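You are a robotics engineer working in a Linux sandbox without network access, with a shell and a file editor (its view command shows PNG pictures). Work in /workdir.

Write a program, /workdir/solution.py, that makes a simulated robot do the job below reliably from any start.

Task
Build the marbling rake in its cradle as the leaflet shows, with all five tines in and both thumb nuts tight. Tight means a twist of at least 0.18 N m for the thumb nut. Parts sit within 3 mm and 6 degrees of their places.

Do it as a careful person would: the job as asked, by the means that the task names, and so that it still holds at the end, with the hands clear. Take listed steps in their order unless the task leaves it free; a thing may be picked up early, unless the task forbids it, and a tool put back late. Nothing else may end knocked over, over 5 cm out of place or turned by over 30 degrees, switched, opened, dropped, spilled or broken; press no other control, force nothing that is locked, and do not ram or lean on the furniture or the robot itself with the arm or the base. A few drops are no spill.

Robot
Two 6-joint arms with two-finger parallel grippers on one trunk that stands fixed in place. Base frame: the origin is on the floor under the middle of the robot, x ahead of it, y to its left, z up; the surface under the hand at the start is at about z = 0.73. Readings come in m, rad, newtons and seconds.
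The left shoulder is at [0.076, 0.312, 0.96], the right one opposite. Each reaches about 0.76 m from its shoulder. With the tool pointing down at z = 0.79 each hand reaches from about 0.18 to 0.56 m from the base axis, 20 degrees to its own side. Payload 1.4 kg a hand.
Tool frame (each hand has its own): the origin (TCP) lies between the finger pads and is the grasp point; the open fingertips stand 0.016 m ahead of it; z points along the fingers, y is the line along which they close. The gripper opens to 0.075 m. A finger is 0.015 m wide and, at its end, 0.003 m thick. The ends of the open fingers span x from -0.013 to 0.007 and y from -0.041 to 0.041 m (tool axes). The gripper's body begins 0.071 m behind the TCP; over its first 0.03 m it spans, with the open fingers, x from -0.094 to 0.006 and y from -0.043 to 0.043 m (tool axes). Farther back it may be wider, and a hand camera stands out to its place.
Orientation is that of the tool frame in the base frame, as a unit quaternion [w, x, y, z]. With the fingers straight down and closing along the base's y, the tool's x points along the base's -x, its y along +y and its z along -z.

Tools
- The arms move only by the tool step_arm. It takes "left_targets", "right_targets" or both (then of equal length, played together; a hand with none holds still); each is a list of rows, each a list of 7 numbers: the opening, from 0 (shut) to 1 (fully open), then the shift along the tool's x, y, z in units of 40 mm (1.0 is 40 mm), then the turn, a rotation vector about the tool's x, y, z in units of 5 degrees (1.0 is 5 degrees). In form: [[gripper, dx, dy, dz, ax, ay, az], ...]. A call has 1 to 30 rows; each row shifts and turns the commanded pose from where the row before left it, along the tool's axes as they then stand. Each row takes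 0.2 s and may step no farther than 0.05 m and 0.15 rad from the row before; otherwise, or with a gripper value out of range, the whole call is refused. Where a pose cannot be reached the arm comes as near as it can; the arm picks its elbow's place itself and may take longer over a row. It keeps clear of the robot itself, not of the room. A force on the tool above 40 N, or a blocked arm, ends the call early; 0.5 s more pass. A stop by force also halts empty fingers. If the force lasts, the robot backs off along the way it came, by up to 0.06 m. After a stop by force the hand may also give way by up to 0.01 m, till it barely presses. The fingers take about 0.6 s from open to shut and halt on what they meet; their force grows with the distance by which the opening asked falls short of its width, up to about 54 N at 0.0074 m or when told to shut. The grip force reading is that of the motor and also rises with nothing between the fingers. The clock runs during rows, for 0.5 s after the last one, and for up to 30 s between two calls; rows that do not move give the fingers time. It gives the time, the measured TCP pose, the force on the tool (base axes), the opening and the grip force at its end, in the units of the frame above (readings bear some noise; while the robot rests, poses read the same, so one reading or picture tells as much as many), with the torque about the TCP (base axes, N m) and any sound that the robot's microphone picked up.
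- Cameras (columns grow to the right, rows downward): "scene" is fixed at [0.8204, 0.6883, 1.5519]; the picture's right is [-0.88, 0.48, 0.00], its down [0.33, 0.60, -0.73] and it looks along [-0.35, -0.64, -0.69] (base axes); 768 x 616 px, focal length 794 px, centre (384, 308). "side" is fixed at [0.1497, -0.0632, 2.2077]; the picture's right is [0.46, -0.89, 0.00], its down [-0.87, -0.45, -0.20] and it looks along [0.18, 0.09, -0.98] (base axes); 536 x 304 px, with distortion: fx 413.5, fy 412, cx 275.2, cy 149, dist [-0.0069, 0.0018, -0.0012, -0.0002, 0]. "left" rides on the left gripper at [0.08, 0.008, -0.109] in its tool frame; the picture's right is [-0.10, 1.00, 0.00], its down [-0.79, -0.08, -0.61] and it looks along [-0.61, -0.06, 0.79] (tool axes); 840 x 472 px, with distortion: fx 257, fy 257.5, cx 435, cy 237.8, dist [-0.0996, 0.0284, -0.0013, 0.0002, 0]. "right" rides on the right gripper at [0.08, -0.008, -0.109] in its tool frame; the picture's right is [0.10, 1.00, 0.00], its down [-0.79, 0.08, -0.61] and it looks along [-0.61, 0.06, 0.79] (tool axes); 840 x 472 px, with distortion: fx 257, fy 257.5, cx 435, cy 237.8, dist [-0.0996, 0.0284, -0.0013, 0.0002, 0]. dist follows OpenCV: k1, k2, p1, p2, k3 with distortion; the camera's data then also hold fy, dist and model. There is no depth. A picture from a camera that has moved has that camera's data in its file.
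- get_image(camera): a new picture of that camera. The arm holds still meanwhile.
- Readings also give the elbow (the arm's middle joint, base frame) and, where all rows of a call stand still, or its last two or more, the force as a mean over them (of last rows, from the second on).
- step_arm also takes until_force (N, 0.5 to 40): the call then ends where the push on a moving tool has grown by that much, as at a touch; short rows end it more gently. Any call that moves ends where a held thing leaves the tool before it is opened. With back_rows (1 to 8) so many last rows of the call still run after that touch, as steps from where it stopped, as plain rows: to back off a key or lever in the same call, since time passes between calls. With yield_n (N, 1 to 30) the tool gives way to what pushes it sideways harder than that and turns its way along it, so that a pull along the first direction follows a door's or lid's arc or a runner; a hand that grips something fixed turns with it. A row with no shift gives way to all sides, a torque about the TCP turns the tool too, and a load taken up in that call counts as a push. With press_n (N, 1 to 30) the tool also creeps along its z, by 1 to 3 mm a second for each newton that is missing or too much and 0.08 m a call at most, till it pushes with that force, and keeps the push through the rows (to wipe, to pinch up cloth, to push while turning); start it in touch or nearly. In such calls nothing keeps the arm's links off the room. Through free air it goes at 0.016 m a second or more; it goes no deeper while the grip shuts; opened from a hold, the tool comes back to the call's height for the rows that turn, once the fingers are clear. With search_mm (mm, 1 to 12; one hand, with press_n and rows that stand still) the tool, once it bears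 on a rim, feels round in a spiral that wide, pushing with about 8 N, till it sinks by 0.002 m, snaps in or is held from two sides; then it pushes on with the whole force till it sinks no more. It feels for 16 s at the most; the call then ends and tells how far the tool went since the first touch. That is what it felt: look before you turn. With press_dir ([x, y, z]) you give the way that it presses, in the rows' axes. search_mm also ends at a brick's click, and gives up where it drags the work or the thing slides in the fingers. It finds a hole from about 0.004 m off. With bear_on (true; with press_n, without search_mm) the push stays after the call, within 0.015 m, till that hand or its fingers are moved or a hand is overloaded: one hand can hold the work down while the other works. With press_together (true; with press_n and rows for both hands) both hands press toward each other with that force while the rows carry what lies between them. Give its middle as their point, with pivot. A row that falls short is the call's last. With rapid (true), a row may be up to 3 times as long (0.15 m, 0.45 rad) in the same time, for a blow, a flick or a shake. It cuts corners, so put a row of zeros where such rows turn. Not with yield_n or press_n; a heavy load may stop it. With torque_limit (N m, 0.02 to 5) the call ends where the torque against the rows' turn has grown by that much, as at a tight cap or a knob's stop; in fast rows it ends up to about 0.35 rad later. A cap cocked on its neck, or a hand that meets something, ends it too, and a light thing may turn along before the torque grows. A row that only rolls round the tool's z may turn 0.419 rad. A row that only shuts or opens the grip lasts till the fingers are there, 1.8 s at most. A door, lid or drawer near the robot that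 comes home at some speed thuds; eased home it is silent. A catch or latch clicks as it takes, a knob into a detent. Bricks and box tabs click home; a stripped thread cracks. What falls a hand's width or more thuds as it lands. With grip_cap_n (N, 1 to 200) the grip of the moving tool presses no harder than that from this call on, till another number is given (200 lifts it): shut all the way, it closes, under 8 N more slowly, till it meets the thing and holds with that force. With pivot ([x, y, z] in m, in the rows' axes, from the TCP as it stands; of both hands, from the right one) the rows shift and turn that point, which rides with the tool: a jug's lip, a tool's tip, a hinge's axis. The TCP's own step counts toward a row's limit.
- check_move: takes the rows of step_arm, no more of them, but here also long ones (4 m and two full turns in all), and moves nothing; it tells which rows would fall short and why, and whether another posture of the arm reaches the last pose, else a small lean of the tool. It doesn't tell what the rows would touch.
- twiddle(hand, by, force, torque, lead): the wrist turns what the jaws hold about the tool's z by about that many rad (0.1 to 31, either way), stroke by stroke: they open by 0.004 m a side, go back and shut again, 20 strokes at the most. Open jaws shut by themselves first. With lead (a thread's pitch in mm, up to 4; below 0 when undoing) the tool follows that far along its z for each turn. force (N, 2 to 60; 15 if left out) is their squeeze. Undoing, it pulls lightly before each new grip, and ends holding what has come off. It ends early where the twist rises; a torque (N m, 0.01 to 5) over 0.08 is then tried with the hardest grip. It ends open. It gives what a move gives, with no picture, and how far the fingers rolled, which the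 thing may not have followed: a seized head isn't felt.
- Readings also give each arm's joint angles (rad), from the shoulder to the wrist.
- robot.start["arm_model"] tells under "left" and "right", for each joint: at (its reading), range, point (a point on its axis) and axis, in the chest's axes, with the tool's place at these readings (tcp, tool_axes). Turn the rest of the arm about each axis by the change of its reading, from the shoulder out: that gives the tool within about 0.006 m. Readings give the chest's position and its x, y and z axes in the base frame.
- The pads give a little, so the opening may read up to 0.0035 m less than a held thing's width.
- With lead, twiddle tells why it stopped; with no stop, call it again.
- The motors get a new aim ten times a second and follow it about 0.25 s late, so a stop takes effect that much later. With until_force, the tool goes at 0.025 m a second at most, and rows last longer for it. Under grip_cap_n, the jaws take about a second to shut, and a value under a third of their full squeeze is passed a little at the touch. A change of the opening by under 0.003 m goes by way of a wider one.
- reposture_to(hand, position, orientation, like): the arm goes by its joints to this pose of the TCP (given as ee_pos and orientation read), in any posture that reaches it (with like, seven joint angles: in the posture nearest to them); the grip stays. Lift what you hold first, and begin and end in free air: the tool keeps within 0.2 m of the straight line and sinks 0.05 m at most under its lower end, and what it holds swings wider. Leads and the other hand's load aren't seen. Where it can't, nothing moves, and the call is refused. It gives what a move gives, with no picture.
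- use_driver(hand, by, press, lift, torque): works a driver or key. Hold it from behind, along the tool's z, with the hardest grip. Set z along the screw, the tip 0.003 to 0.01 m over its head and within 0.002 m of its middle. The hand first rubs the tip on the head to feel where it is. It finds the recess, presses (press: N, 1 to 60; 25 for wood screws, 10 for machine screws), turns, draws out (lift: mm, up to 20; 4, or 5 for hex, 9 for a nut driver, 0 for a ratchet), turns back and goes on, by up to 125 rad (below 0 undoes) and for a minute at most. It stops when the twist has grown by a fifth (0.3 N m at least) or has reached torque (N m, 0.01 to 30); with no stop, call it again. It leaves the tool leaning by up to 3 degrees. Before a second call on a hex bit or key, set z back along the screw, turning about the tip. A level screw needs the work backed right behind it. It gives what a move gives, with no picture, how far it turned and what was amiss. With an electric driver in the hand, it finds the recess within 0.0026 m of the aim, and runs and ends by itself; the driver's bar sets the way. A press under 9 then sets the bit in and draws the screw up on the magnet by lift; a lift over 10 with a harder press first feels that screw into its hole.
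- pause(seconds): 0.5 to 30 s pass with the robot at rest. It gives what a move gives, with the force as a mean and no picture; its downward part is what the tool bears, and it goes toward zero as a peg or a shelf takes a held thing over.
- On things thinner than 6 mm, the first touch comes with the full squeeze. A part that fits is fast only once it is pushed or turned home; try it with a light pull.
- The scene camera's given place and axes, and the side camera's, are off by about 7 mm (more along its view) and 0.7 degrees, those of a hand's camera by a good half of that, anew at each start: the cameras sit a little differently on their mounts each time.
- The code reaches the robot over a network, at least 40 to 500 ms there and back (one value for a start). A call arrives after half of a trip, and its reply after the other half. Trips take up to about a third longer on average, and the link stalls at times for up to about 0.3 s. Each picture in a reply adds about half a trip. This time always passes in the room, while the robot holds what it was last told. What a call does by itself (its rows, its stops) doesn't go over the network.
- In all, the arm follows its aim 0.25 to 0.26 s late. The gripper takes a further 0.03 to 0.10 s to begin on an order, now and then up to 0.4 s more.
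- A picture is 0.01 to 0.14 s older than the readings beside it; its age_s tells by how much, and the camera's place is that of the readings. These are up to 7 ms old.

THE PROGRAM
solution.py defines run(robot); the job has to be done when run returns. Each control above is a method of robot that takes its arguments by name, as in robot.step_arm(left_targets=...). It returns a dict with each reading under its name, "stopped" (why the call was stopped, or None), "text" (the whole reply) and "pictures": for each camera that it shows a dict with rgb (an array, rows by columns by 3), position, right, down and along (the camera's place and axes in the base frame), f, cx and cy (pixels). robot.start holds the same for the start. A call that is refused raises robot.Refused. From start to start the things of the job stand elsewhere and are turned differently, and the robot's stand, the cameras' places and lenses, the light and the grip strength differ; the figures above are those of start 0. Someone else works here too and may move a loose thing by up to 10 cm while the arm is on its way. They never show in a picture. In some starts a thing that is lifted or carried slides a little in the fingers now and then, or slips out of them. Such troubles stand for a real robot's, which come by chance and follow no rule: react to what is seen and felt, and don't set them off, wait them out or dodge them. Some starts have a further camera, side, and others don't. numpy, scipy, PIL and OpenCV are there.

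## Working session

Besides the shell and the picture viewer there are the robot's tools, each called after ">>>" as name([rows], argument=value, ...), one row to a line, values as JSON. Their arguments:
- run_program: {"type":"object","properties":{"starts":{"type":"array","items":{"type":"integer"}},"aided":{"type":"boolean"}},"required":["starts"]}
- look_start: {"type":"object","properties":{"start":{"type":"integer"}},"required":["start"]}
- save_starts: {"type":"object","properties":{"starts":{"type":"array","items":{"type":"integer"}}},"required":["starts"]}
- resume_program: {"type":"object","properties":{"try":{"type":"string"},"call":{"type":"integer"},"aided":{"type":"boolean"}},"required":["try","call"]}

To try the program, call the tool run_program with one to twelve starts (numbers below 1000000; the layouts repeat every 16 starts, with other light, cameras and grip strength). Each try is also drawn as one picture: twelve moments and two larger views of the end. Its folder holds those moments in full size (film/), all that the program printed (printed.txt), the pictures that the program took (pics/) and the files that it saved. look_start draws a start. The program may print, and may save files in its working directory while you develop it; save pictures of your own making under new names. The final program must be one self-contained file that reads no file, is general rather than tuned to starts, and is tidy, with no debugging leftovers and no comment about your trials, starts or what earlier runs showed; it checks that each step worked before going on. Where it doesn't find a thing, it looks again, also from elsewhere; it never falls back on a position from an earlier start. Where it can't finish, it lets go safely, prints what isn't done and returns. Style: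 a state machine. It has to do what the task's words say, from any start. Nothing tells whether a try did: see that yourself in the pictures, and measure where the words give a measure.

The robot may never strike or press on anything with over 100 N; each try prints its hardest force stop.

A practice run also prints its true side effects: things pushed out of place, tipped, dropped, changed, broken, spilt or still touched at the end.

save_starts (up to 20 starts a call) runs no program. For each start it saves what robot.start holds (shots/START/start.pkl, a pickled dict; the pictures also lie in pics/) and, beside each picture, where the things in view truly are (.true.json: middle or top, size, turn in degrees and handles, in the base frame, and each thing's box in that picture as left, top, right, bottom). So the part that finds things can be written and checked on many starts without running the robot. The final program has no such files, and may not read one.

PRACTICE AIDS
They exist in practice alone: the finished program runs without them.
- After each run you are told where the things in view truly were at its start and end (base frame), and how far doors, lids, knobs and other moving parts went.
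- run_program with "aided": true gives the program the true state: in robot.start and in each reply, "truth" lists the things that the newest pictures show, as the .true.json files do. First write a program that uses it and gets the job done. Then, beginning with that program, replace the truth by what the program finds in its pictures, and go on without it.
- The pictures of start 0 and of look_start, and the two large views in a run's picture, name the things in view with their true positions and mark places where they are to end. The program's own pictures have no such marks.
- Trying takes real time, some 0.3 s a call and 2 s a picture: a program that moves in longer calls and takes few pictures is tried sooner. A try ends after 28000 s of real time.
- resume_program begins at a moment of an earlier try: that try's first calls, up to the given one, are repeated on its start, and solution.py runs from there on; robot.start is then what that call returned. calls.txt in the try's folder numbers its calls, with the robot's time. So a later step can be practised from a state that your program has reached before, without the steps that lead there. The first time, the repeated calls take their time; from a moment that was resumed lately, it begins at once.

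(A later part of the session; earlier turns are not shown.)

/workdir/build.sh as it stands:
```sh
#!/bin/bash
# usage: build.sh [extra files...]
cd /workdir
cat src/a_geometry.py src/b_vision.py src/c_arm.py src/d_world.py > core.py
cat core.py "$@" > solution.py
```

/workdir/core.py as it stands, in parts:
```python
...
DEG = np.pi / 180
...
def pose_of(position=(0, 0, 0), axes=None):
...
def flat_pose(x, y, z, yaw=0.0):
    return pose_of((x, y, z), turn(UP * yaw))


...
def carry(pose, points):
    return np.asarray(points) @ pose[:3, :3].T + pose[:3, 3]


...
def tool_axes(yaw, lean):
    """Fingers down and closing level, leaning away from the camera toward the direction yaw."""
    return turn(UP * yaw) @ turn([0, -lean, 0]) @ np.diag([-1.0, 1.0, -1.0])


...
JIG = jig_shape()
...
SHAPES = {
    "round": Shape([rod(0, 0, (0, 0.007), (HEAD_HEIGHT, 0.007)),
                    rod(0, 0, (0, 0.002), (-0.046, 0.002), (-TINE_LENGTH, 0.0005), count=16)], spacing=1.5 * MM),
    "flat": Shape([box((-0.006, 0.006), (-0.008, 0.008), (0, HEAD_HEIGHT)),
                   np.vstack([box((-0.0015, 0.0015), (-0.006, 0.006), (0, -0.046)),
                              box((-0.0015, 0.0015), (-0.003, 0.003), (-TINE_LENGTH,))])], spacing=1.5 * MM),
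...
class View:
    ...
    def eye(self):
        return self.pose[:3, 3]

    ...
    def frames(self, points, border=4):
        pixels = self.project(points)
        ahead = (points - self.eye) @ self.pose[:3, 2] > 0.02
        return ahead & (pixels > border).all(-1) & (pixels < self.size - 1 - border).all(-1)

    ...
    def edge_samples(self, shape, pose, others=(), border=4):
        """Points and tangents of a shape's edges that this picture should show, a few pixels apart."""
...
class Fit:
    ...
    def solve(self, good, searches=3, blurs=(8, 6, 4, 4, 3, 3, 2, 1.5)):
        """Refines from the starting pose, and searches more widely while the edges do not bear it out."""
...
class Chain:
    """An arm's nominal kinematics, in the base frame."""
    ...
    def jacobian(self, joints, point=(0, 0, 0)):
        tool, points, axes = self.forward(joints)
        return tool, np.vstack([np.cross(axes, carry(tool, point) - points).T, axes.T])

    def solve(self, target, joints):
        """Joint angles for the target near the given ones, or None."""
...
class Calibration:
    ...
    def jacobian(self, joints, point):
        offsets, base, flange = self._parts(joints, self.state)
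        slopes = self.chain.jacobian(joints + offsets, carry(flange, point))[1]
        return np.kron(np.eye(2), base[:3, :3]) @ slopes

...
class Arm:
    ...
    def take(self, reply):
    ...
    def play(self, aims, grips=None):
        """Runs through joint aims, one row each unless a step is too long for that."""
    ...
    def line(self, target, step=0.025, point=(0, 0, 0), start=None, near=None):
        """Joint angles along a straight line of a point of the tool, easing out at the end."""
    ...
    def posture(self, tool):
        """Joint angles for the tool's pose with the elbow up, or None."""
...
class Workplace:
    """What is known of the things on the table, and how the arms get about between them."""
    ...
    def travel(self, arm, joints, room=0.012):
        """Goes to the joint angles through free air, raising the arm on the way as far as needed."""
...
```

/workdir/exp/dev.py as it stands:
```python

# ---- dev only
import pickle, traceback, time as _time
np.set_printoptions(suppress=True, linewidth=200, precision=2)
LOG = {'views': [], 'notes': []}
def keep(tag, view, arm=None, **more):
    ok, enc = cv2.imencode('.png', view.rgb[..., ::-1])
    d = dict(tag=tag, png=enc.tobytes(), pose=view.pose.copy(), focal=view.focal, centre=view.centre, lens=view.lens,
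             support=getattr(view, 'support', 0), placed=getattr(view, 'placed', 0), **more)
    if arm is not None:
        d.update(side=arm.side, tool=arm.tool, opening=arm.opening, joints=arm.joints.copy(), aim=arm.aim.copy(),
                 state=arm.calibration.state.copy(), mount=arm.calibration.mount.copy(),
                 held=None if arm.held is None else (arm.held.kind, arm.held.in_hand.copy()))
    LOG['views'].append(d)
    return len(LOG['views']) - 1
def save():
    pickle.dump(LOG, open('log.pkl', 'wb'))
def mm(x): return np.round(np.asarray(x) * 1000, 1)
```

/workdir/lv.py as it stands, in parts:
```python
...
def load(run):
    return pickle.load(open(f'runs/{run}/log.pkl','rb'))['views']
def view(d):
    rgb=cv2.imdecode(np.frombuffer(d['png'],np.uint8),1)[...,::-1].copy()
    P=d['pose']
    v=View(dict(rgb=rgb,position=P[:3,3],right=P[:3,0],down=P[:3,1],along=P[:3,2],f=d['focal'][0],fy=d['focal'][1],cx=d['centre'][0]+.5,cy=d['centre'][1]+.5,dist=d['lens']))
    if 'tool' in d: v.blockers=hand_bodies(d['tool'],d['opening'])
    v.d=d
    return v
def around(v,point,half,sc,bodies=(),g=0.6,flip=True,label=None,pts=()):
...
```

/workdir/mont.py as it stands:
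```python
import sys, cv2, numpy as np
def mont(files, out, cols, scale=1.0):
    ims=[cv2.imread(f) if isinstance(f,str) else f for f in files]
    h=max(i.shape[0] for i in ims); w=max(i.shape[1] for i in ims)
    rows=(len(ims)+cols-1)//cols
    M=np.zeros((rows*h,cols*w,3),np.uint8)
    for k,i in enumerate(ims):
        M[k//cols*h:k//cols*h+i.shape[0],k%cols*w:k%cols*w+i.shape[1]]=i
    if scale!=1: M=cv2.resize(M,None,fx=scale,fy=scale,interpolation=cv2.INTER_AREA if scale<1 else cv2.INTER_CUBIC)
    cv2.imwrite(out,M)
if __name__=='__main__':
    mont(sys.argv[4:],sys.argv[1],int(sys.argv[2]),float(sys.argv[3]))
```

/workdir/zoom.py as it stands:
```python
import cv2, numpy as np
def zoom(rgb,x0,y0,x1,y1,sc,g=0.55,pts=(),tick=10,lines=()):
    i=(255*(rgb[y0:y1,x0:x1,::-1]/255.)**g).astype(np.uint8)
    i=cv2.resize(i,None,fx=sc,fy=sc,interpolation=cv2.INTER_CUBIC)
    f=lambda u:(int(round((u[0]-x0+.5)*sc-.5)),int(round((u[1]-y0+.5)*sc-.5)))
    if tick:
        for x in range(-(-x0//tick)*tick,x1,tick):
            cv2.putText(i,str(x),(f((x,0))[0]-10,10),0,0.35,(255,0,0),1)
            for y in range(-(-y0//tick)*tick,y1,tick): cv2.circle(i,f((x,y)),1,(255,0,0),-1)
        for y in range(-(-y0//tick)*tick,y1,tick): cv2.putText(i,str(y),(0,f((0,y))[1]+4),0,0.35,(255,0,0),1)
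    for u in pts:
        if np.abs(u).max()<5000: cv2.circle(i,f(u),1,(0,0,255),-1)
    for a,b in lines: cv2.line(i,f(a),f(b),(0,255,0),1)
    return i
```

```bash
cd /workdir; cat > plot.py <<'E'
import cv2,numpy as np
def panel(series,w=300,h=220,title='',xr=None,yr=None):
    im=np.full((h,w,3),255,np.uint8)
    X=np.concatenate([s[0] for s in series]);Y=np.concatenate([s[1] for s in series])
    xr=xr or (X.min(),X.max());yr=yr or (Y.min(),Y.max())
    f=lambda x,y:(int(25+(x-xr[0])/(xr[1]-xr[0]+1e-9)*(w-35)),int(h-20-(y-yr[0])/(yr[1]-yr[0]+1e-9)*(h-40)))
    def ticks(r):
        st=10**np.floor(np.log10((r[1]-r[0]+1e-9)/3));st*=[m for m in (1,2,5,10) if (r[1]-r[0])/(st*m)<8][0]
        return np.arange(np.ceil(r[0]/st)*st,r[1]+1e-9,st)
    for t in ticks(xr): cv2.line(im,f(t,yr[0]),f(t,yr[1]),(225,225,225),1);cv2.putText(im,'%g'%round(t,4),(f(t,0)[0]-8,h-5),0,0.33,(0,0,0),1)
    for t in ticks(yr): cv2.line(im,f(xr[0],t),f(xr[1],t),(225,225,225),1);cv2.putText(im,'%g'%round(t,4),(0,f(0,t)[1]+3),0,0.33,(0,0,0),1)
    for s in series:
        c=s[2] if len(s)>2 else (200,0,0);line=len(s)>3 and s[3]
        P=[f(x,y) for x,y in zip(s[0],s[1])]
        for p in P: cv2.circle(im,p,2,c,-1)
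        if line:
            for a,b in zip(P,P[1:]): cv2.line(im,a,b,c,1)
    cv2.putText(im,title,(30,12),0,0.45,(0,0,200),1)
    return im
E
python3 - <<'E'
from lv import *
from plot import panel
ims=[];ims2=[]
for st in (0,1,9,12):
    rec=pickle.load(open(f'runs/007_start{st}/log.pkl','rb'))['rec']
    aim=np.array([r['aim'] for r in rec])*1e3;q=np.array([r['q'] for r in rec])*1e3
    dq=np.array([np.linalg.solve(r['sl'],r['tw']) for r in rec])*1e3
    d=np.diff(q,axis=0)
    for j in range(6):
        ims.append(panel([(d[:,j],(aim-q)[1:,j])],w=250,title=f'{st} j{j} lag vs move',xr=(-20,20),yr=(-25,25)))
        ims2.append(panel([(q[:,j]-q[0,j],dq[:,j],(200,0,0),1)],w=250,title=f'{st} j{j} true-read vs q',yr=(-8,8)))
mont(ims,'v/m1.png',6);mont(ims2,'v/m2.png',6)
E
```

```text
(no output)
```

View /workdir/v/m1.png

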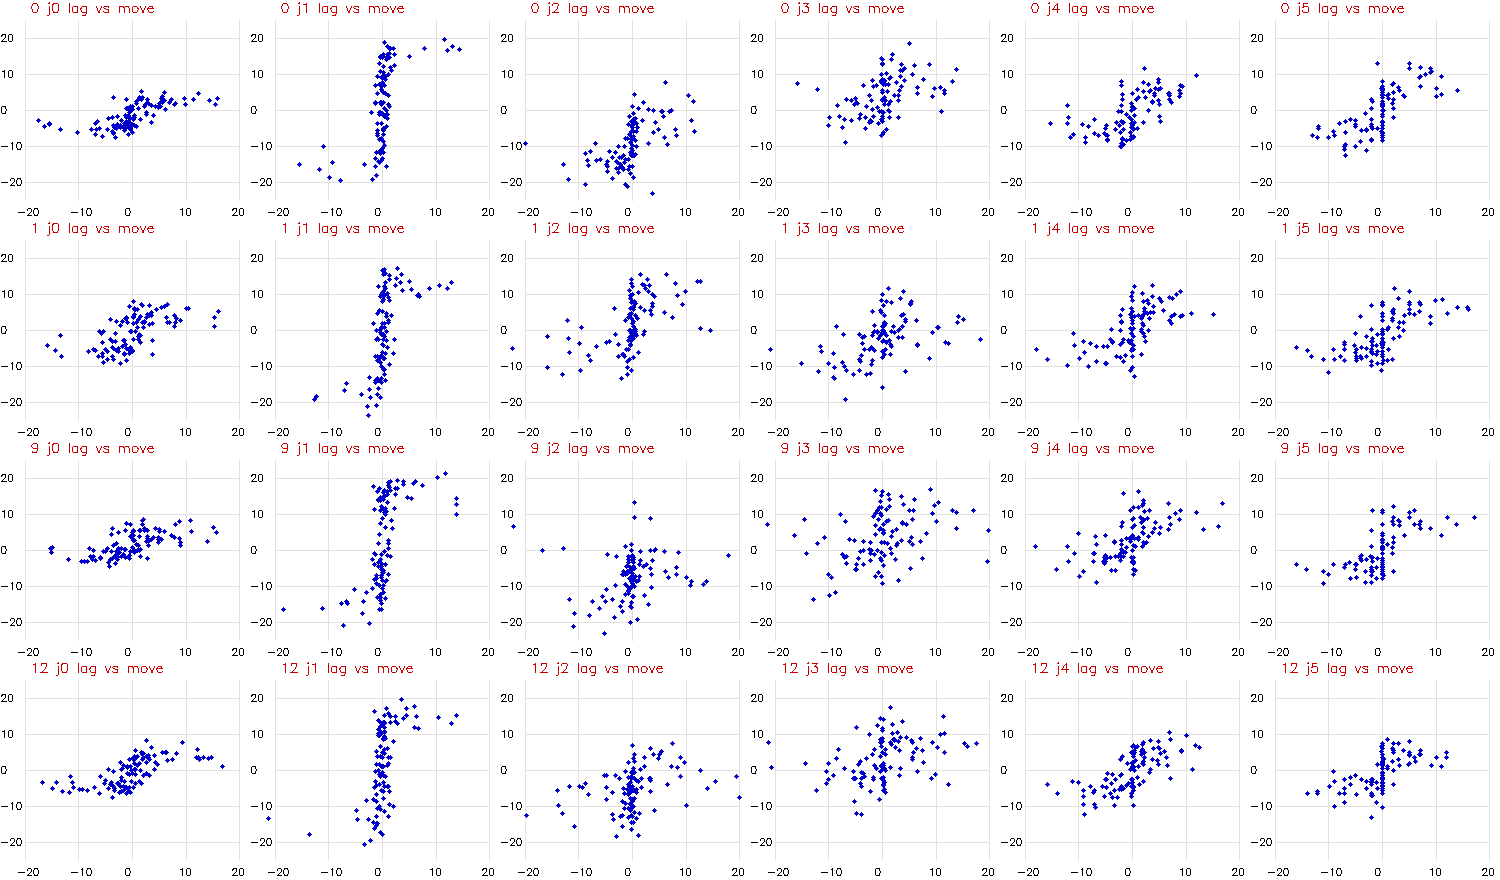

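View /workdir/v/m2.png

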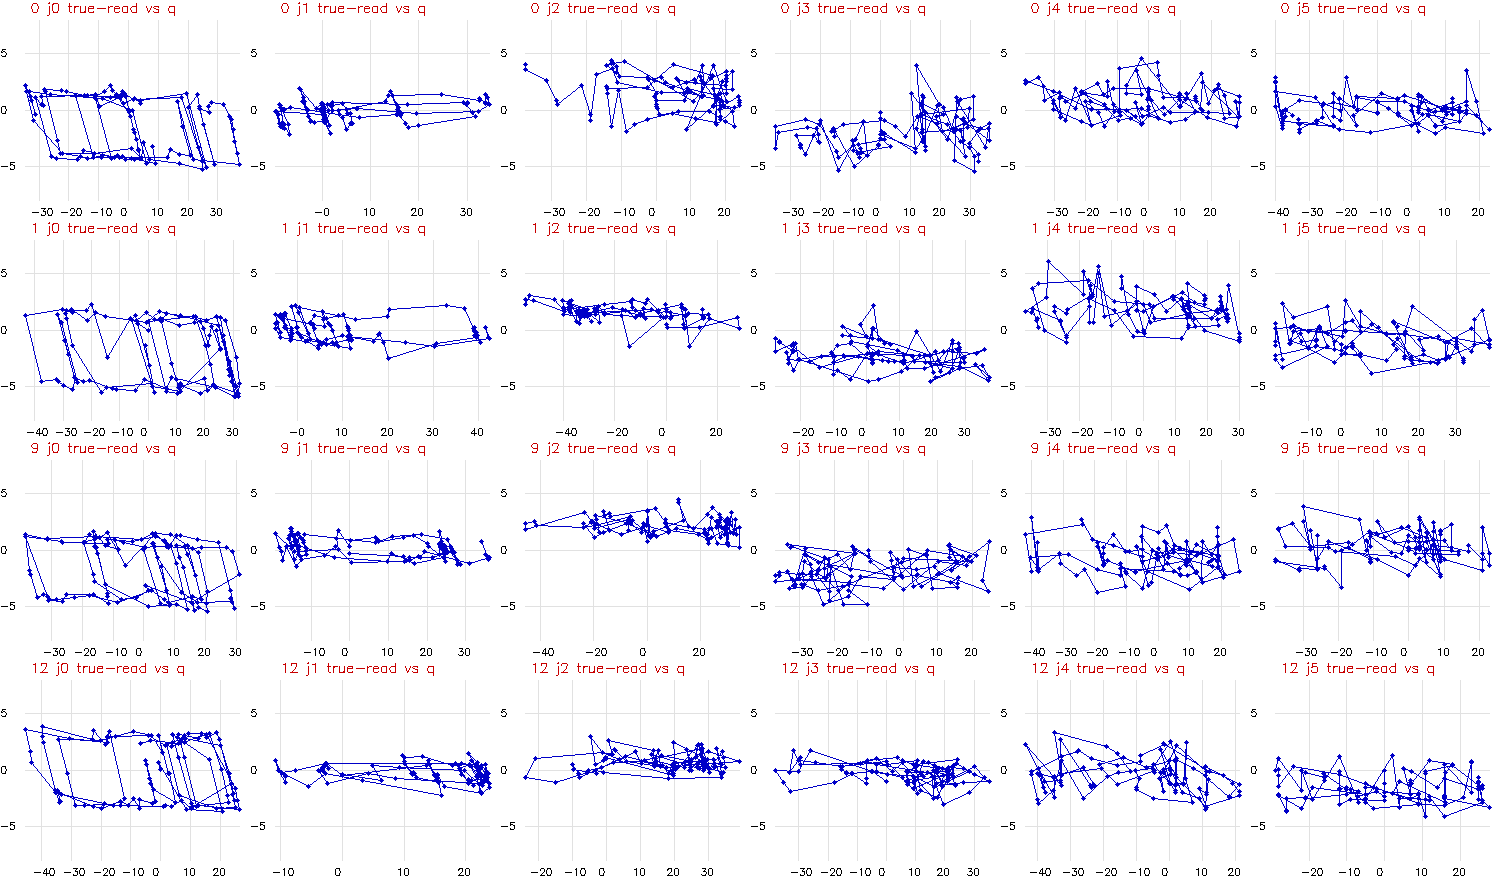

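```bash
cd /workdir && python3 - <<'E'
from lv import *
from plot import panel
ims=[]
for st in (1,9):
    rec=pickle.load(open(f'runs/007_start{st}/log.pkl','rb'))['rec']
    aim=np.array([r['aim'] for r in rec])*1e3;q=np.array([r['q'] for r in rec])*1e3
    t=np.arange(len(rec))
    for j in range(6):
        ims.append(panel([(t,aim[:,j]-q[0,j],(0,0,255),1),(t,q[:,j]-q[0,j],(200,0,0),1)],w=750,h=240,title=f'{st} j{j}'))
mont([ims[k//2+6*(k%2)] for k in range(12)],'v/m1.png',2)
E
```

```text
(no output)
```

View /workdir/v/m1.png

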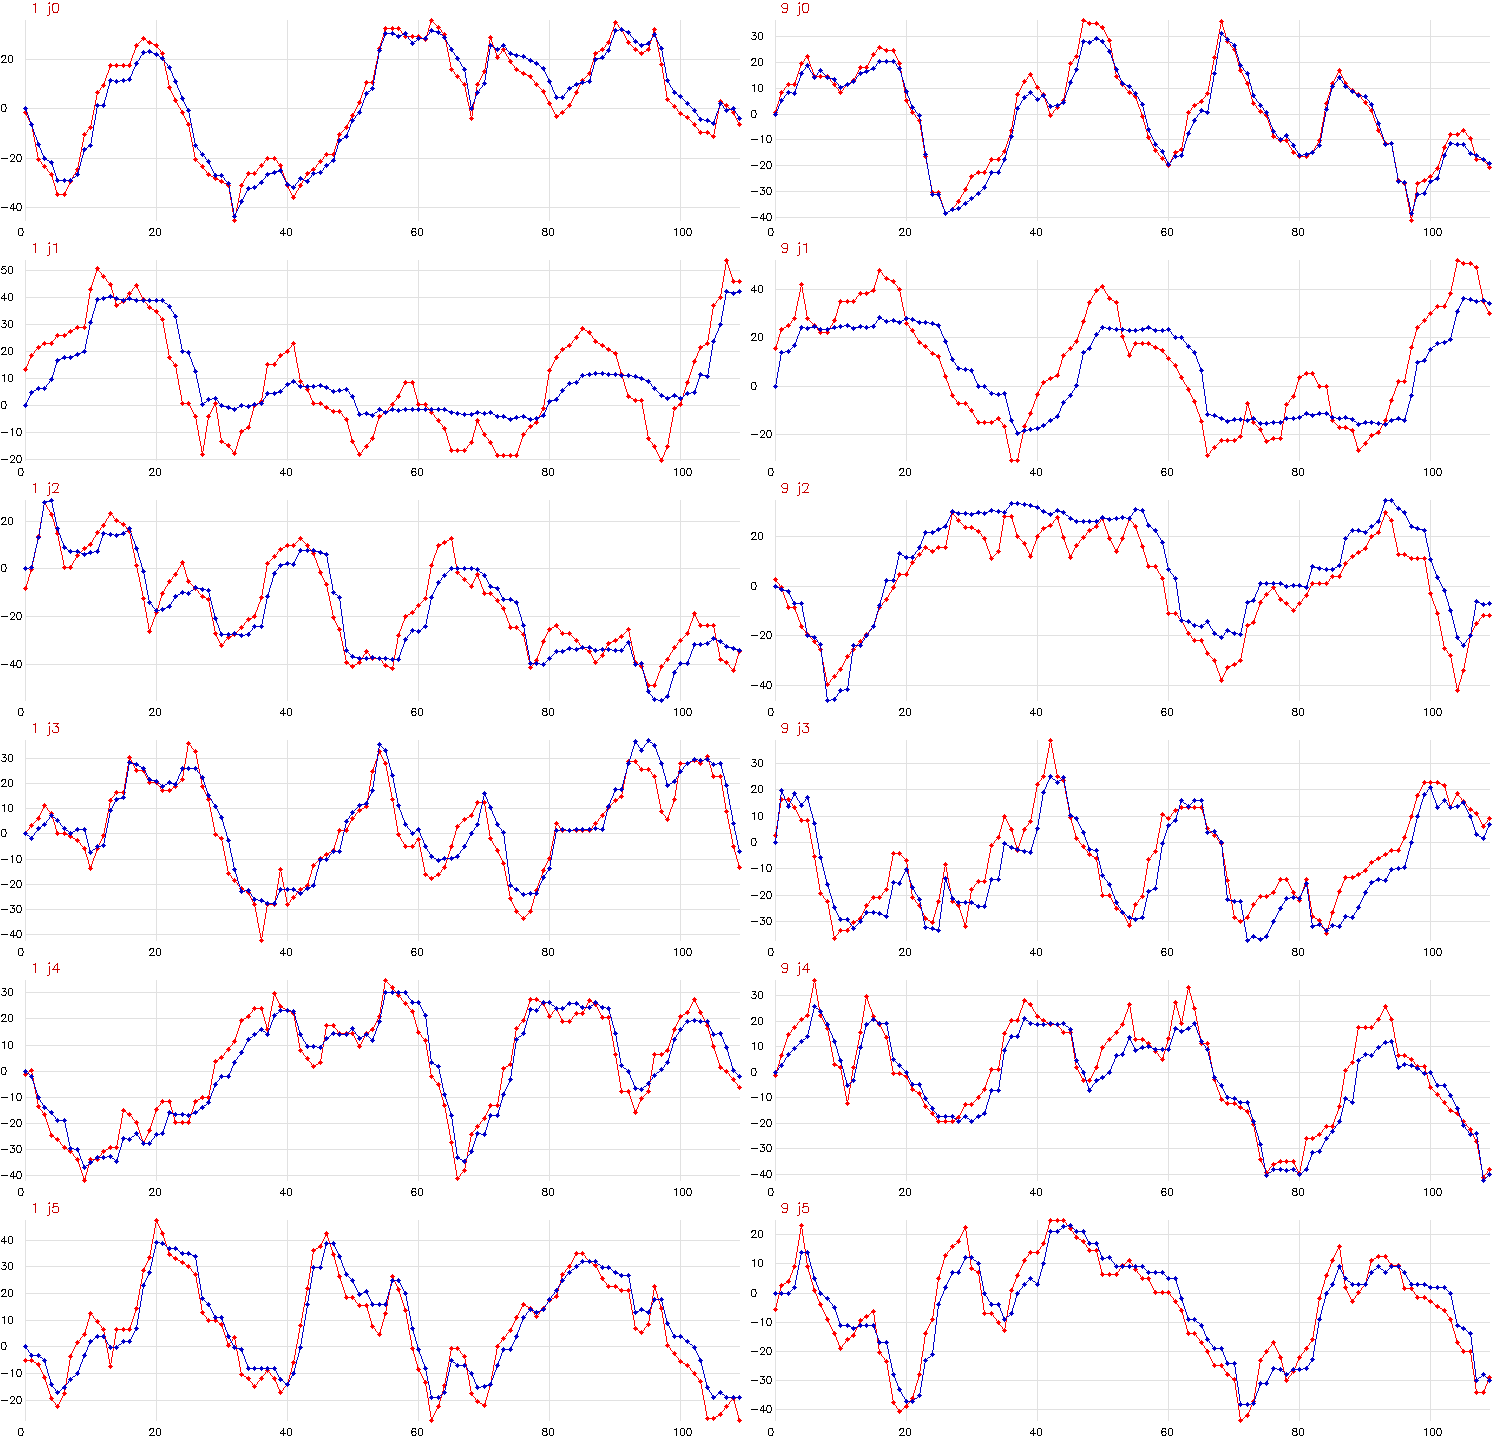

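```bash
cd /workdir && python3 - <<'E'
from lv import *
from plot import panel
ims=[];ims2=[]
for st in (1,9):
    s=pickle.load(open(f'shots/{st}/start.pkl','rb'))
    ch=Chain(s['arm_model']['left'], pose_of(s["chest position"], np.array(s["chest axes"]).T))
    rec=pickle.load(open(f'runs/007_start{st}/log.pkl','rb'))['rec']
    aim=np.array([r['aim'] for r in rec])*1e3;q=np.array([r['q'] for r in rec])*1e3
    tau=np.array([-ch.jacobian(r['q'])[1].T@np.r_[r['F'],r['T']] for r in rec])
    d=np.diff(q,axis=0)
    t=np.arange(len(rec))
    for j in range(6):
        ims.append(panel([((aim-q)[:,j],tau[:,j])],w=250,title=f'{st} j{j} tau vs lag'))
        ims2.append(panel([(d[:,j],tau[1:,j])],w=250,title=f'{st} j{j} tau vs move'))
mont(ims+ims2,'v/m1.png',6)
E
```

```text
(no output)
```

View /workdir/v/m1.png

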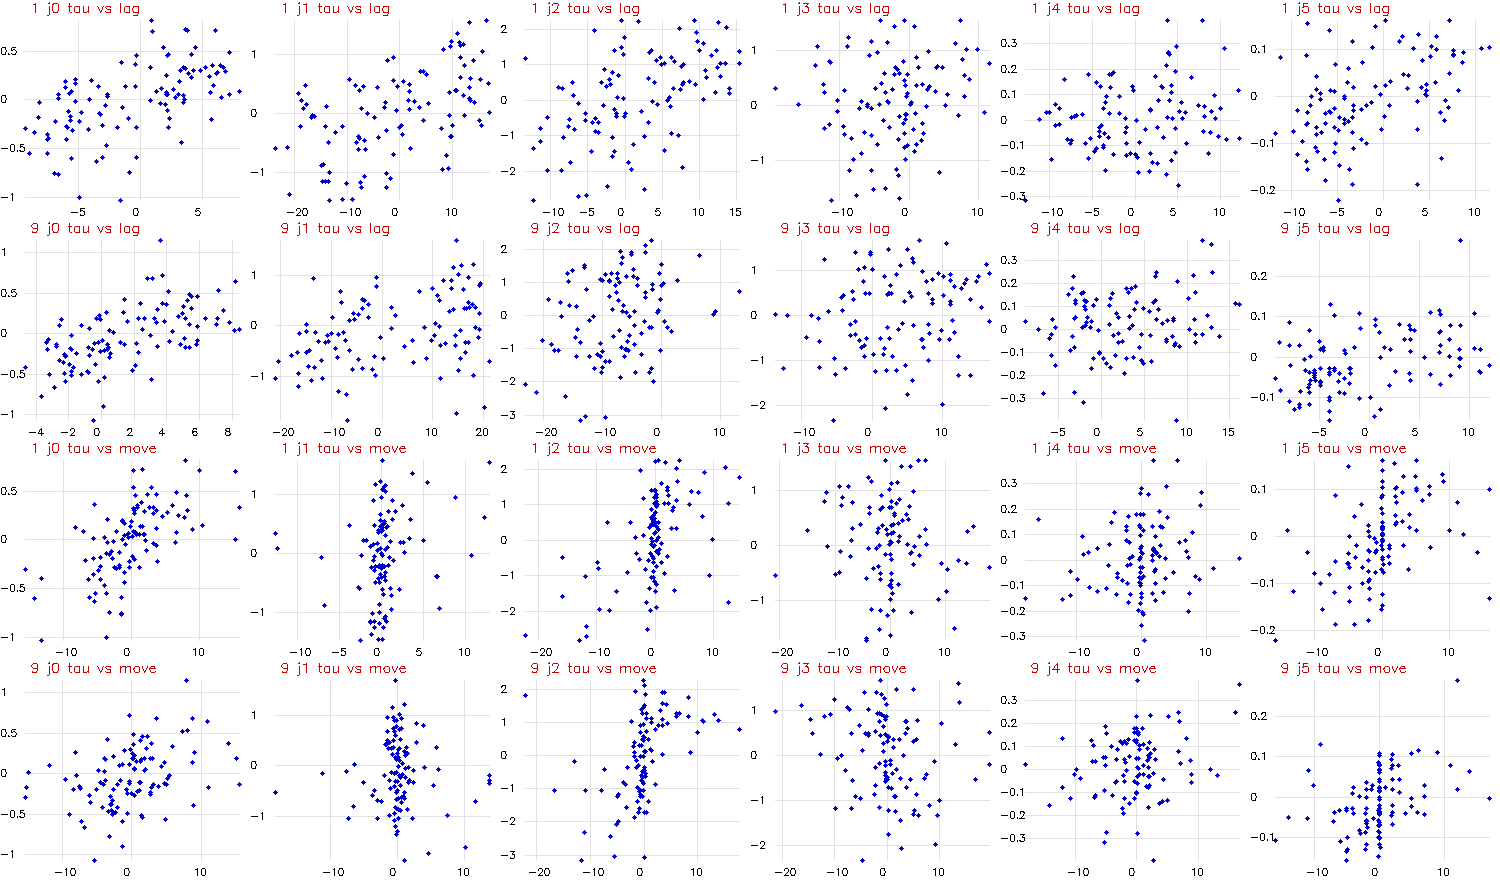

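```bash
cd /workdir && python3 - <<'E'
from lv import *
from plot import panel
Rs=[];ims=[]
for st in (0,1,9,12):
    rec=pickle.load(open(f'runs/007_start{st}/log.pkl','rb'))['rec']
    aim=np.array([r['aim'] for r in rec])*1e3;q=np.array([r['q'] for r in rec])*1e3
    d=np.diff(q,axis=0);lag=(aim-q)[1:];da=np.diff(aim,axis=0)
    R=np.full(d.shape,np.nan)
    for j in range(6):
        m=abs(d[:,j])>1.8
        A=np.c_[np.ones(m.sum()),np.sign(d[m,j]),da[m,j]]
        c=np.linalg.lstsq(A,lag[m,j],rcond=None)[0]
        R[m,j]=lag[m,j]-A@c
        print(st,j,c,np.nanstd(R[:,j]).round(1))
    Rs.append(R)
    for j in (0,2,3,4,5):
        m=~np.isnan(R[:,j]);ims.append(panel([(np.flatnonzero(m),R[m,j],(200,0,0),1)],w=300,h=150,title=f'{st} j{j}',yr=(-12,12),xr=(0,110)))
R=np.vstack(Rs)
def cc(a,b):
    m=~np.isnan(a+b);return np.corrcoef(a[m],b[m])[0,1]
print(np.array([[cc(R[:,i],R[:,j]) for j in range(6)] for i in range(6)]))
print(np.array([[cc(R[k:,i],R[:-k,i]) for k in (1,2,3,5,8,12,20)] for i in range(6)]))
mont(ims,'v/m1.png',5)
E
```

```text
0 0 [-1.37  1.88  0.16] 1.7
0 1 [ 1.36 11.4   0.45] 3.1
0 2 [-9.21  2.43  0.48] 3.5
0 3 [3.82 1.77 0.4 ] 3.8
0 4 [-0.1   2.31  0.35] 3.5
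0 5 [0.37 4.18 0.28] 3.3
1 0 [-0.7   2.42  0.2 ] 2.9
1 1 [-4.04 16.6  -0.3 ] 4.7
1 2 [1.99 4.88 0.27] 4.6
1 3 [-2.87  1.44  0.43] 4.3
1 4 [0.53 2.88 0.31] 3.3
1 5 [-0.68  2.9   0.32] 3.3
9 0 [1.67 1.86 0.12] 2.2
9 1 [ 0.72 14.16  0.26] 2.9
9 2 [-8.11  1.37  0.33] 6.2
9 3 [2.66 1.13 0.43] 5.3
9 4 [3.35 2.98 0.24] 3.3
9 5 [1.02 3.35 0.33] 3.4
12 0 [-0.28  2.76  0.11] 2.1
12 1 [-0.9   9.64  0.65] 4.8
12 2 [-4.69  2.54  0.22] 4.7
12 3 [2.91 1.43 0.37] 4.4
12 4 [-0.23  2.8   0.3 ] 3.0
12 5 [-0.64  3.56  0.14] 2.6
[[ 1.    0.18 -0.02  0.1   0.3   0.23]
 [ 0.18  1.   -0.22  0.37  0.17  0.2 ]
 [-0.02 -0.22  1.   -0.65 -0.04 -0.05]
 [ 0.1   0.37 -0.65  1.    0.1   0.11]
 [ 0.3   0.17 -0.04  0.1   1.    0.13]
 [ 0.23  0.2  -0.05  0.11  0.13  1.  ]]
[[ 0.26  0.13  0.08 -0.01  0.04  0.09  0.03]
 [ 0.19 -0.09 -0.23 -0.07 -0.13 -0.14  0.2 ]
 [ 0.54  0.4   0.38  0.2   0.31  0.   -0.04]
 [ 0.44  0.41  0.17  0.05 -0.02 -0.02  0.19]
 [ 0.3   0.29  0.12 -0.02 -0.04 -0.01 -0.04]
 [ 0.26  0.17  0.15  0.08  0.08  0.12 -0.01]]
```

```bash
cd /workdir && cat > exp/e8.py <<'E'

def run(robot):
    try:
        main(robot)
    except Exception:
        traceback.print_exc()
    save()
    print(' ' * 1900)

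def main(robot):
    W = Workplace(robot)
    arm = W.arms[0]
    s = 1
    q = arm.posture(pose_of((-0.01, s * 0.04, 0.895), tool_axes(-s * 15 * DEG, 40 * DEG)))
    W.travel(arm, q)
    a0 = arm.aim.copy()
    rec = []
    def note(tag):
        rec.append((tag, arm.aim - a0, arm.joints - a0, arm.reply['time_s']))
    def go(tag, d, n=1):
        st = arm.aim.copy()
        arm.play([st + (a0 + np.array(d) * 1e-3 - st) * (i + 1) / n for i in range(n)]); note(tag)
    def wait(t):
        arm.take(robot.pause(seconds=t)); note('pause')
    note('start'); wait(0.5); wait(2)
    for k in range(6): go('still', np.zeros(6))
    for k in range(5):
        go('away', [20, -50, 30, 30, 30, 30], 2); go('back', np.zeros(6), 3)
        if k < 2: wait(0.5); wait(1)
    for k in range(4):
        go('away', [20, -50, 30, 30, 30, 30], 2); go('backslow', np.zeros(6), 12)
    for j in (3, 2, 5):
        for v in list(range(2, 31, 2)) + list(range(26, -11, -4)):
            go('j%d' % j, np.eye(6)[j] * v)
    LOG['rec'] = rec
E
./build.sh exp/dev.py exp/e8.py
```

```text
(no output)
```

>>> run_program(starts=[9])

```text
start 9: the program ran to its end; ended at 110 s after 106 calls; force stops 0; side effects: none; picture: runs/008_start9/film.png
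truly, at the start (base frame, m): round tine middle [0.52, 0.22, 0.775], turned -90.0 degrees; round tine middle [0.52, 0.165, 0.775], turned -90.0 degrees; round tine middle [0.52, -0.22, 0.775], turned -90.0 degrees; flat tine middle [0.58, 0.195, 0.775], turned -90.0 degrees; flat tine middle [0.52, -0.165, 0.775], turned -90.0 degrees; handle bar middle [0.663, -0.057, 0.765], turned -107.0 degrees; thumb nut middle [0.441, 0.051, 0.738], turned 68.0 degrees; thumb nut middle [0.474, -0.055, 0.749], turned -130.0 degrees; rake head middle [0.555, 0.0, 0.804], turned -90.0 degrees; purple poured coaster middle [0.565, 0.545, 0.734], turned -86.0 degrees; rake parts board middle [0.59, 0.0, 0.761], turned -90.0 degrees
truly, at the end (base frame, m): round tine middle [0.52, 0.22, 0.775], turned -90.0 degrees; round tine middle [0.52, 0.165, 0.775], turned -90.0 degrees; round tine middle [0.52, -0.22, 0.775], turned -90.0 degrees; flat tine middle [0.58, 0.195, 0.775], turned -90.0 degrees; flat tine middle [0.52, -0.165, 0.775], turned -90.0 degrees; handle bar middle [0.663, -0.057, 0.765], turned -107.0 degrees; thumb nut middle [0.441, 0.051, 0.738], turned 68.0 degrees; thumb nut middle [0.474, -0.055, 0.749], turned -130.0 degrees; rake head middle [0.555, 0.0, 0.804], turned -90.0 degrees; rake parts board middle [0.59, 0.0, 0.761], turned -90.0 degrees; rake leaflet middle [0.869, -0.068, 0.863], turned -88.0 degrees
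```

```bash
cd /workdir && python3 - <<'E'
from lv import *
import glob
rec=pickle.load(open('runs/008_start9/log.pkl','rb'))['rec']
for t,a,q,ts in rec: print('%-8s'%t,' '.join('%3.0f'%x for x in a*1e3),'|',' '.join('%5.1f'%x for x in q*1e3))
E
```

```text
start      0   0   0   0   0   0 |  -2.6 -10.9   0.0  13.2  -2.1  -8.2
pause      0   0   0   0   0   0 |  -2.5 -11.0  -0.1  13.2  -2.1  -8.2
pause      0   0   0   0   0   0 |  -2.2 -10.9  -0.2  13.0  -2.2  -8.2
still      0   0   0   0   0   0 |  -2.2 -10.9  -0.2  13.0  -2.2  -8.2
still      0   0   0   0   0   0 |  -2.1 -10.6  -0.8  13.3  -2.3  -8.2
still      0   0   0   0   0   0 |  -2.1 -10.6  -0.8  13.3  -2.3  -8.2
still      0   0   0   0   0   0 |  -2.0 -10.5  -0.8  13.2  -2.3  -8.1
still      0   0   0   0   0   0 |  -2.0 -10.4  -1.0  13.0  -2.3  -8.1
still      0   0   0   0   0   0 |  -2.3  -9.9  -0.9  12.8  -2.3  -8.1
away      20 -50  30  30  30  30 |  13.6 -23.5  17.9  26.5  18.7  20.9
back       0   0   0   0   0   0 |   3.4 -14.1   5.5   7.4   6.8   8.9
pause      0   0   0   0   0   0 |   3.1 -13.8   4.2   7.9   6.9   8.8
pause      0   0   0   0   0   0 |   3.1 -13.8   4.1   7.8   6.9   8.8
away      20 -50  30  30  30  30 |  15.3 -28.1  19.9  26.8  23.9  22.8
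back       0   0   0   0   0   0 |   3.0  -9.1  -0.8  14.2   6.9   5.8
pause      0   0   0   0   0   0 |   3.1  -9.5  -0.8  14.3   7.9   5.8
pause      0   0   0   0   0   0 |   2.9  -9.2  -1.3  14.6   8.0   5.8
away      20 -50  30  30  30  30 |  11.0 -31.4  23.2  23.2  19.0  20.8
back       0   0   0   0   0   0 |   2.3 -15.3  -1.1   8.3   5.2   6.7
away      20 -50  30  30  30  30 |  12.9 -23.7  14.0  26.7  22.0  22.8
back       0   0   0   0   0   0 |   5.0 -10.4  -3.7  17.4  11.7   8.9
away      20 -50  30  30  30  30 |  12.1 -26.4  23.5  23.4  21.7  19.8
back       0   0   0   0   0   0 |   1.9 -12.4   4.0   9.0   7.3   5.7
away      20 -50  30  30  30  30 |  15.1 -25.2  21.4  26.9  23.9  20.8
backslow   0   0   0   0   0   0 |   3.4 -12.3   7.2   4.1   6.9  10.8
away      20 -50  30  30  30  30 |  14.7 -23.5  26.0  19.2  19.0  22.8
backslow   0   0   0   0   0   0 |   4.6  -5.4  -4.0  17.1   9.8  13.9
away      20 -50  30  30  30  30 |   9.6 -28.0  25.0  21.9  15.1  20.8
backslow   0   0   0   0   0   0 |   3.8  -9.6   3.7  14.8   7.0  13.8
away      20 -50  30  30  30  30 |  12.9 -27.1  25.9  19.3  22.0  22.8
backslow   0   0   0   0   0   0 |   3.7  -8.9   5.8   3.7   4.8  12.9
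j3         0   0   0   2   0   0 |   3.0  -9.1   5.8   3.7   5.0  12.8
j3         0   0   0   4   0   0 |   3.2  -5.0   3.1   5.0   6.9   8.9
j3         0   0   0   6   0   0 |   2.9  -5.6   3.8   3.9   5.0   8.8
j3         0   0   0   8   0   0 |   2.8  -5.5   3.9   3.9   5.1   8.8
j3         0   0   0  10   0   0 |   0.4  -5.4   3.6   3.7   1.1   6.8
j3         0   0   0  12   0   0 |   0.1  -5.8   3.6   3.8  -0.3   6.9
j3         0   0   0  14   0   0 |  -0.1  -5.9   3.7   3.9  -0.3   6.9
j3         0   0   0  16   0   0 |  -0.2  -6.1   4.8   3.2  -0.3   6.9
j3         0   0   0  18   0   0 |  -0.1  -5.1   3.4  14.3  -0.3   5.9
j3         0   0   0  20   0   0 |  -0.1  -5.4   3.4  14.4  -0.3   5.9
j3         0   0   0  22   0   0 |  -0.1  -5.2   3.4  14.4  -0.3   5.9
j3         0   0   0  24   0   0 |  -0.1  -5.2   3.4  14.4  -0.3   5.9
j3         0   0   0  26   0   0 |   0.9  -5.4   3.6  14.6   0.0   5.8
j3         0   0   0  28   0   0 |   0.3  -5.0   6.6  21.5   0.2   5.8
j3         0   0   0  30   0   0 |  -0.4  -5.3   7.3  20.2  -0.2   5.8
j3         0   0   0  26   0   0 |  -0.1  -4.8   6.0  22.7  -0.3   5.9
j3         0   0   0  22   0   0 |  -0.6  -5.2   6.1  20.0  -0.2   5.8
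j3         0   0   0  18   0   0 |   1.1  -5.1   6.0  17.9  -0.0   5.8
j3         0   0   0  14   0   0 |   1.0  -5.0   6.1  17.9  -0.0   5.8
j3         0   0   0  10   0   0 |  -1.0  -5.0   5.8   7.7  -6.0   3.8
j3         0   0   0   6   0   0 |  -0.3  -5.2   5.8   7.7  -4.2   5.9
j3         0   0   0   2   0   0 |   1.6  -5.5   5.6   7.6  -4.2   5.9
j3         0   0   0  -2   0   0 |   2.7  -5.0   5.6  -6.5  -2.0   5.8
j3         0   0   0  -6   0   0 |   1.2  -4.1   5.2  -6.4  -4.1   5.8
j3         0   0   0 -10   0   0 |  -0.4  -5.4   5.4  -6.6  -4.2   5.9
j2         0   0   2   0   0   0 |   1.1  -5.2   5.6  -6.5  -2.1   5.8
j2         0   0   4   0   0   0 |   0.8  -5.5   8.4  -8.5  -4.0   5.8
j2         0   0   6   0   0   0 |   2.5  -5.1  12.9 -10.2  -1.9   5.8
j2         0   0   8   0   0   0 |   0.8  -4.9  12.9 -10.2  -4.0   5.8
j2         0   0  10   0   0   0 |   0.7  -5.2  13.7 -10.4  -3.9   5.8
j2         0   0  12   0   0   0 |  -0.9  -5.0  15.6 -10.5  -4.1   3.8
j2         0   0  14   0   0   0 |   0.8  -5.3  16.2  -9.8  -3.9   5.8
j2         0   0  16   0   0   0 |   0.9  -4.2  19.6  -1.1  -3.9   5.8
j2         0   0  18   0   0   0 |   0.5  -5.2  21.3  -2.9  -3.9   5.7
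j2         0   0  20   0   0   0 |   0.3  -5.2  21.4  -2.7  -3.8   5.7
j2         0   0  22   0   0   0 |   1.0  -5.4  23.3  -4.7  -4.0   5.8
j2         0   0  24   0   0   0 |   1.0  -4.7  30.2  -8.1  -4.0   5.8
j2         0   0  26   0   0   0 |   1.2  -4.5  30.3  -8.1  -4.1   5.8
j2         0   0  28   0   0   0 |   1.3  -4.2  30.3  -8.2  -4.2   5.8
j2         0   0  30   0   0   0 |   0.7  -5.3  34.6 -10.4  -3.9   5.8
j2         0   0  26   0   0   0 |   0.7  -4.4  33.7  -9.9  -3.9   3.8
j2         0   0  22   0   0   0 |   1.4  -4.1  31.3  -6.4  -2.1   5.8
j2         0   0  18   0   0   0 |   0.4  -3.9  24.4  -5.3  -3.8   5.8
j2         0   0  14   0   0   0 |  -0.7  -4.0  18.0  -4.8  -4.1   5.8
j2         0   0  10   0   0   0 |   1.7  -4.3  17.9  -4.8  -4.2   5.8
j2         0   0   6   0   0   0 |   0.5  -2.9  14.7  -4.6  -3.9   5.7
j2         0   0   2   0   0   0 |   2.3  -4.0  12.3  -5.4  -3.8   5.7
j2         0   0  -2   0   0   0 |  -1.4  -3.7   7.0  -4.9  -5.9   5.8
j2         0   0  -6   0   0   0 |   0.3  -3.8   7.4  -9.5  -3.8   5.7
j2         0   0 -10   0   0   0 |   1.0  -3.4   6.8  -8.2  -4.0   5.8
j5         0   0   0   0   0   2 |   0.5  -4.2  11.0 -16.7  -3.8   5.7
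j5         0   0   0   0   0   4 |   0.9  -4.2  10.2 -15.5  -4.0   5.8
j5         0   0   0   0   0   6 |   0.8  -3.8  10.1 -15.7  -4.0   5.8
j5         0   0   0   0   0   8 |   0.1  -3.4   9.0  -8.0  -4.3   5.9
j5         0   0   0   0   0  10 |  -0.2  -3.4   8.9  -8.1  -4.3   5.9
j5         0   0   0   0   0  12 |   1.1  -2.9   8.9  -8.3  -4.1  12.8
j5         0   0   0   0   0  14 |   1.2  -2.9   8.8  -8.4  -4.1  12.8
j5         0   0   0   0   0  16 |   1.2  -2.2   7.1  -8.0  -4.1  12.8
j5         0   0   0   0   0  18 |   1.2  -2.4   7.1  -7.9  -4.1  12.8
j5         0   0   0   0   0  20 |   1.2  -2.3   7.0  -8.1  -4.1  12.8
j5         0   0   0   0   0  22 |   1.0  -2.4   7.0  -8.0  -4.0  17.8
j5         0   0   0   0   0  24 |   0.6  -2.8   7.2  -8.1  -3.9  17.8
j5         0   0   0   0   0  26 |   1.5  -2.5   7.0  -8.0  -4.2  17.8
j5         0   0   0   0   0  28 |   0.6  -2.3   7.1  -7.9  -3.9  20.8
j5         0   0   0   0   0  30 |   0.6  -2.3   7.1  -7.9  -3.9  20.8
j5         0   0   0   0   0  26 |   0.8  -2.3   7.0  -8.0  -3.9  20.8
j5         0   0   0   0   0  22 |   2.1  -3.4   9.0 -13.0  -3.7  20.7
j5         0   0   0   0   0  18 |   1.5  -2.4   8.9 -13.1  -4.2  20.8
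j5         0   0   0   0   0  14 |   1.3  -2.9   8.8 -12.0  -4.1  20.8
j5         0   0   0   0   0  10 |   0.7  -2.6   8.7 -12.2  -3.9  15.8
j5         0   0   0   0   0   6 |   0.4  -2.6   8.7 -12.2  -3.8  15.8
j5         0   0   0   0   0   2 |  -0.2  -2.6   8.7 -12.2  -4.3  13.9
j5         0   0   0   0   0  -2 |  -1.2  -2.5   8.6 -12.3  -6.0   6.8
j5         0   0   0   0   0  -6 |  -0.5  -2.6   8.6 -12.3  -6.2   6.8
j5         0   0   0   0   0 -10 |  -0.8  -2.5   8.5 -13.4  -6.1  -0.2
```

```bash
cd /workdir && python3 - <<'E'
from lv import *
T={'006_start0':[('handle',.708-.555,.154,.741,6),('nut',.47-.555,.301,.73,0),('nut',.51-.555,-.082,.741,0)],'006_start9':[('handle',.663-.555,-.057,.741,-17),('nut',.441-.555,.051,.73,0),('nut',.474-.555,-.055,.741,0)]}
ims=[];out=[]
for run,ts in T.items():
    D=load(run);V=[view(d) for d in D]
    for kind,x,y,z,yaw in ts:
        po=flat_pose(x,y,z,yaw*DEG);c=carry(po,(0,0,.01))
        cand=[]
        for k,v in enumerate(V):
            if not v.frames(c[None],30)[0]: continue
            p,_=v.edge_samples(SHAPES[kind],po,[(JIG,np.eye(4))])
            v2=v.blockers;v.blockers=[];p0,_=v.edge_samples(SHAPES[kind],po);v.blockers=v2
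            if len(p)>0.9*len(p0): cand.append((np.linalg.norm(v.eye-c),k))
        cand.sort();sel=[]
        for dist,k in cand:
            if all(np.linalg.norm(V[k].eye-V[j].eye)>0.04 for j in sel): sel.append(k)
        sel=sel[:4];print(run,kind,sel,[round(np.linalg.norm(V[k].eye-c),3) for k in sel])
        out.append((run,kind,po,sel))
        if kind=='nut':
            for k in sel: ims.append(around(V[k],c,35,5,[],label=k,g=0.45))
pickle.dump(out,open('v/sel.pkl','wb'))
mont(ims,'v/m1.png',4)
E
```

```text
006_start0 handle [26, 28, 24, 45] [np.float64(0.291), np.float64(0.306), np.float64(0.309), np.float64(0.346)]
006_start0 nut [2, 4, 0, 5] [np.float64(0.276), np.float64(0.377), np.float64(0.387), np.float64(0.671)]
006_start0 nut [44, 42, 35, 26] [np.float64(0.176), np.float64(0.201), np.float64(0.217), np.float64(0.244)]
006_start9 handle [19, 40, 7] [np.float64(0.325), np.float64(0.349), np.float64(0.468)]
006_start9 nut [13, 34, 8, 17] [np.float64(0.198), np.float64(0.229), np.float64(0.271), np.float64(0.294)]
006_start9 nut [26, 17, 24, 8] [np.float64(0.209), np.float64(0.212), np.float64(0.234), np.float64(0.236)]
```

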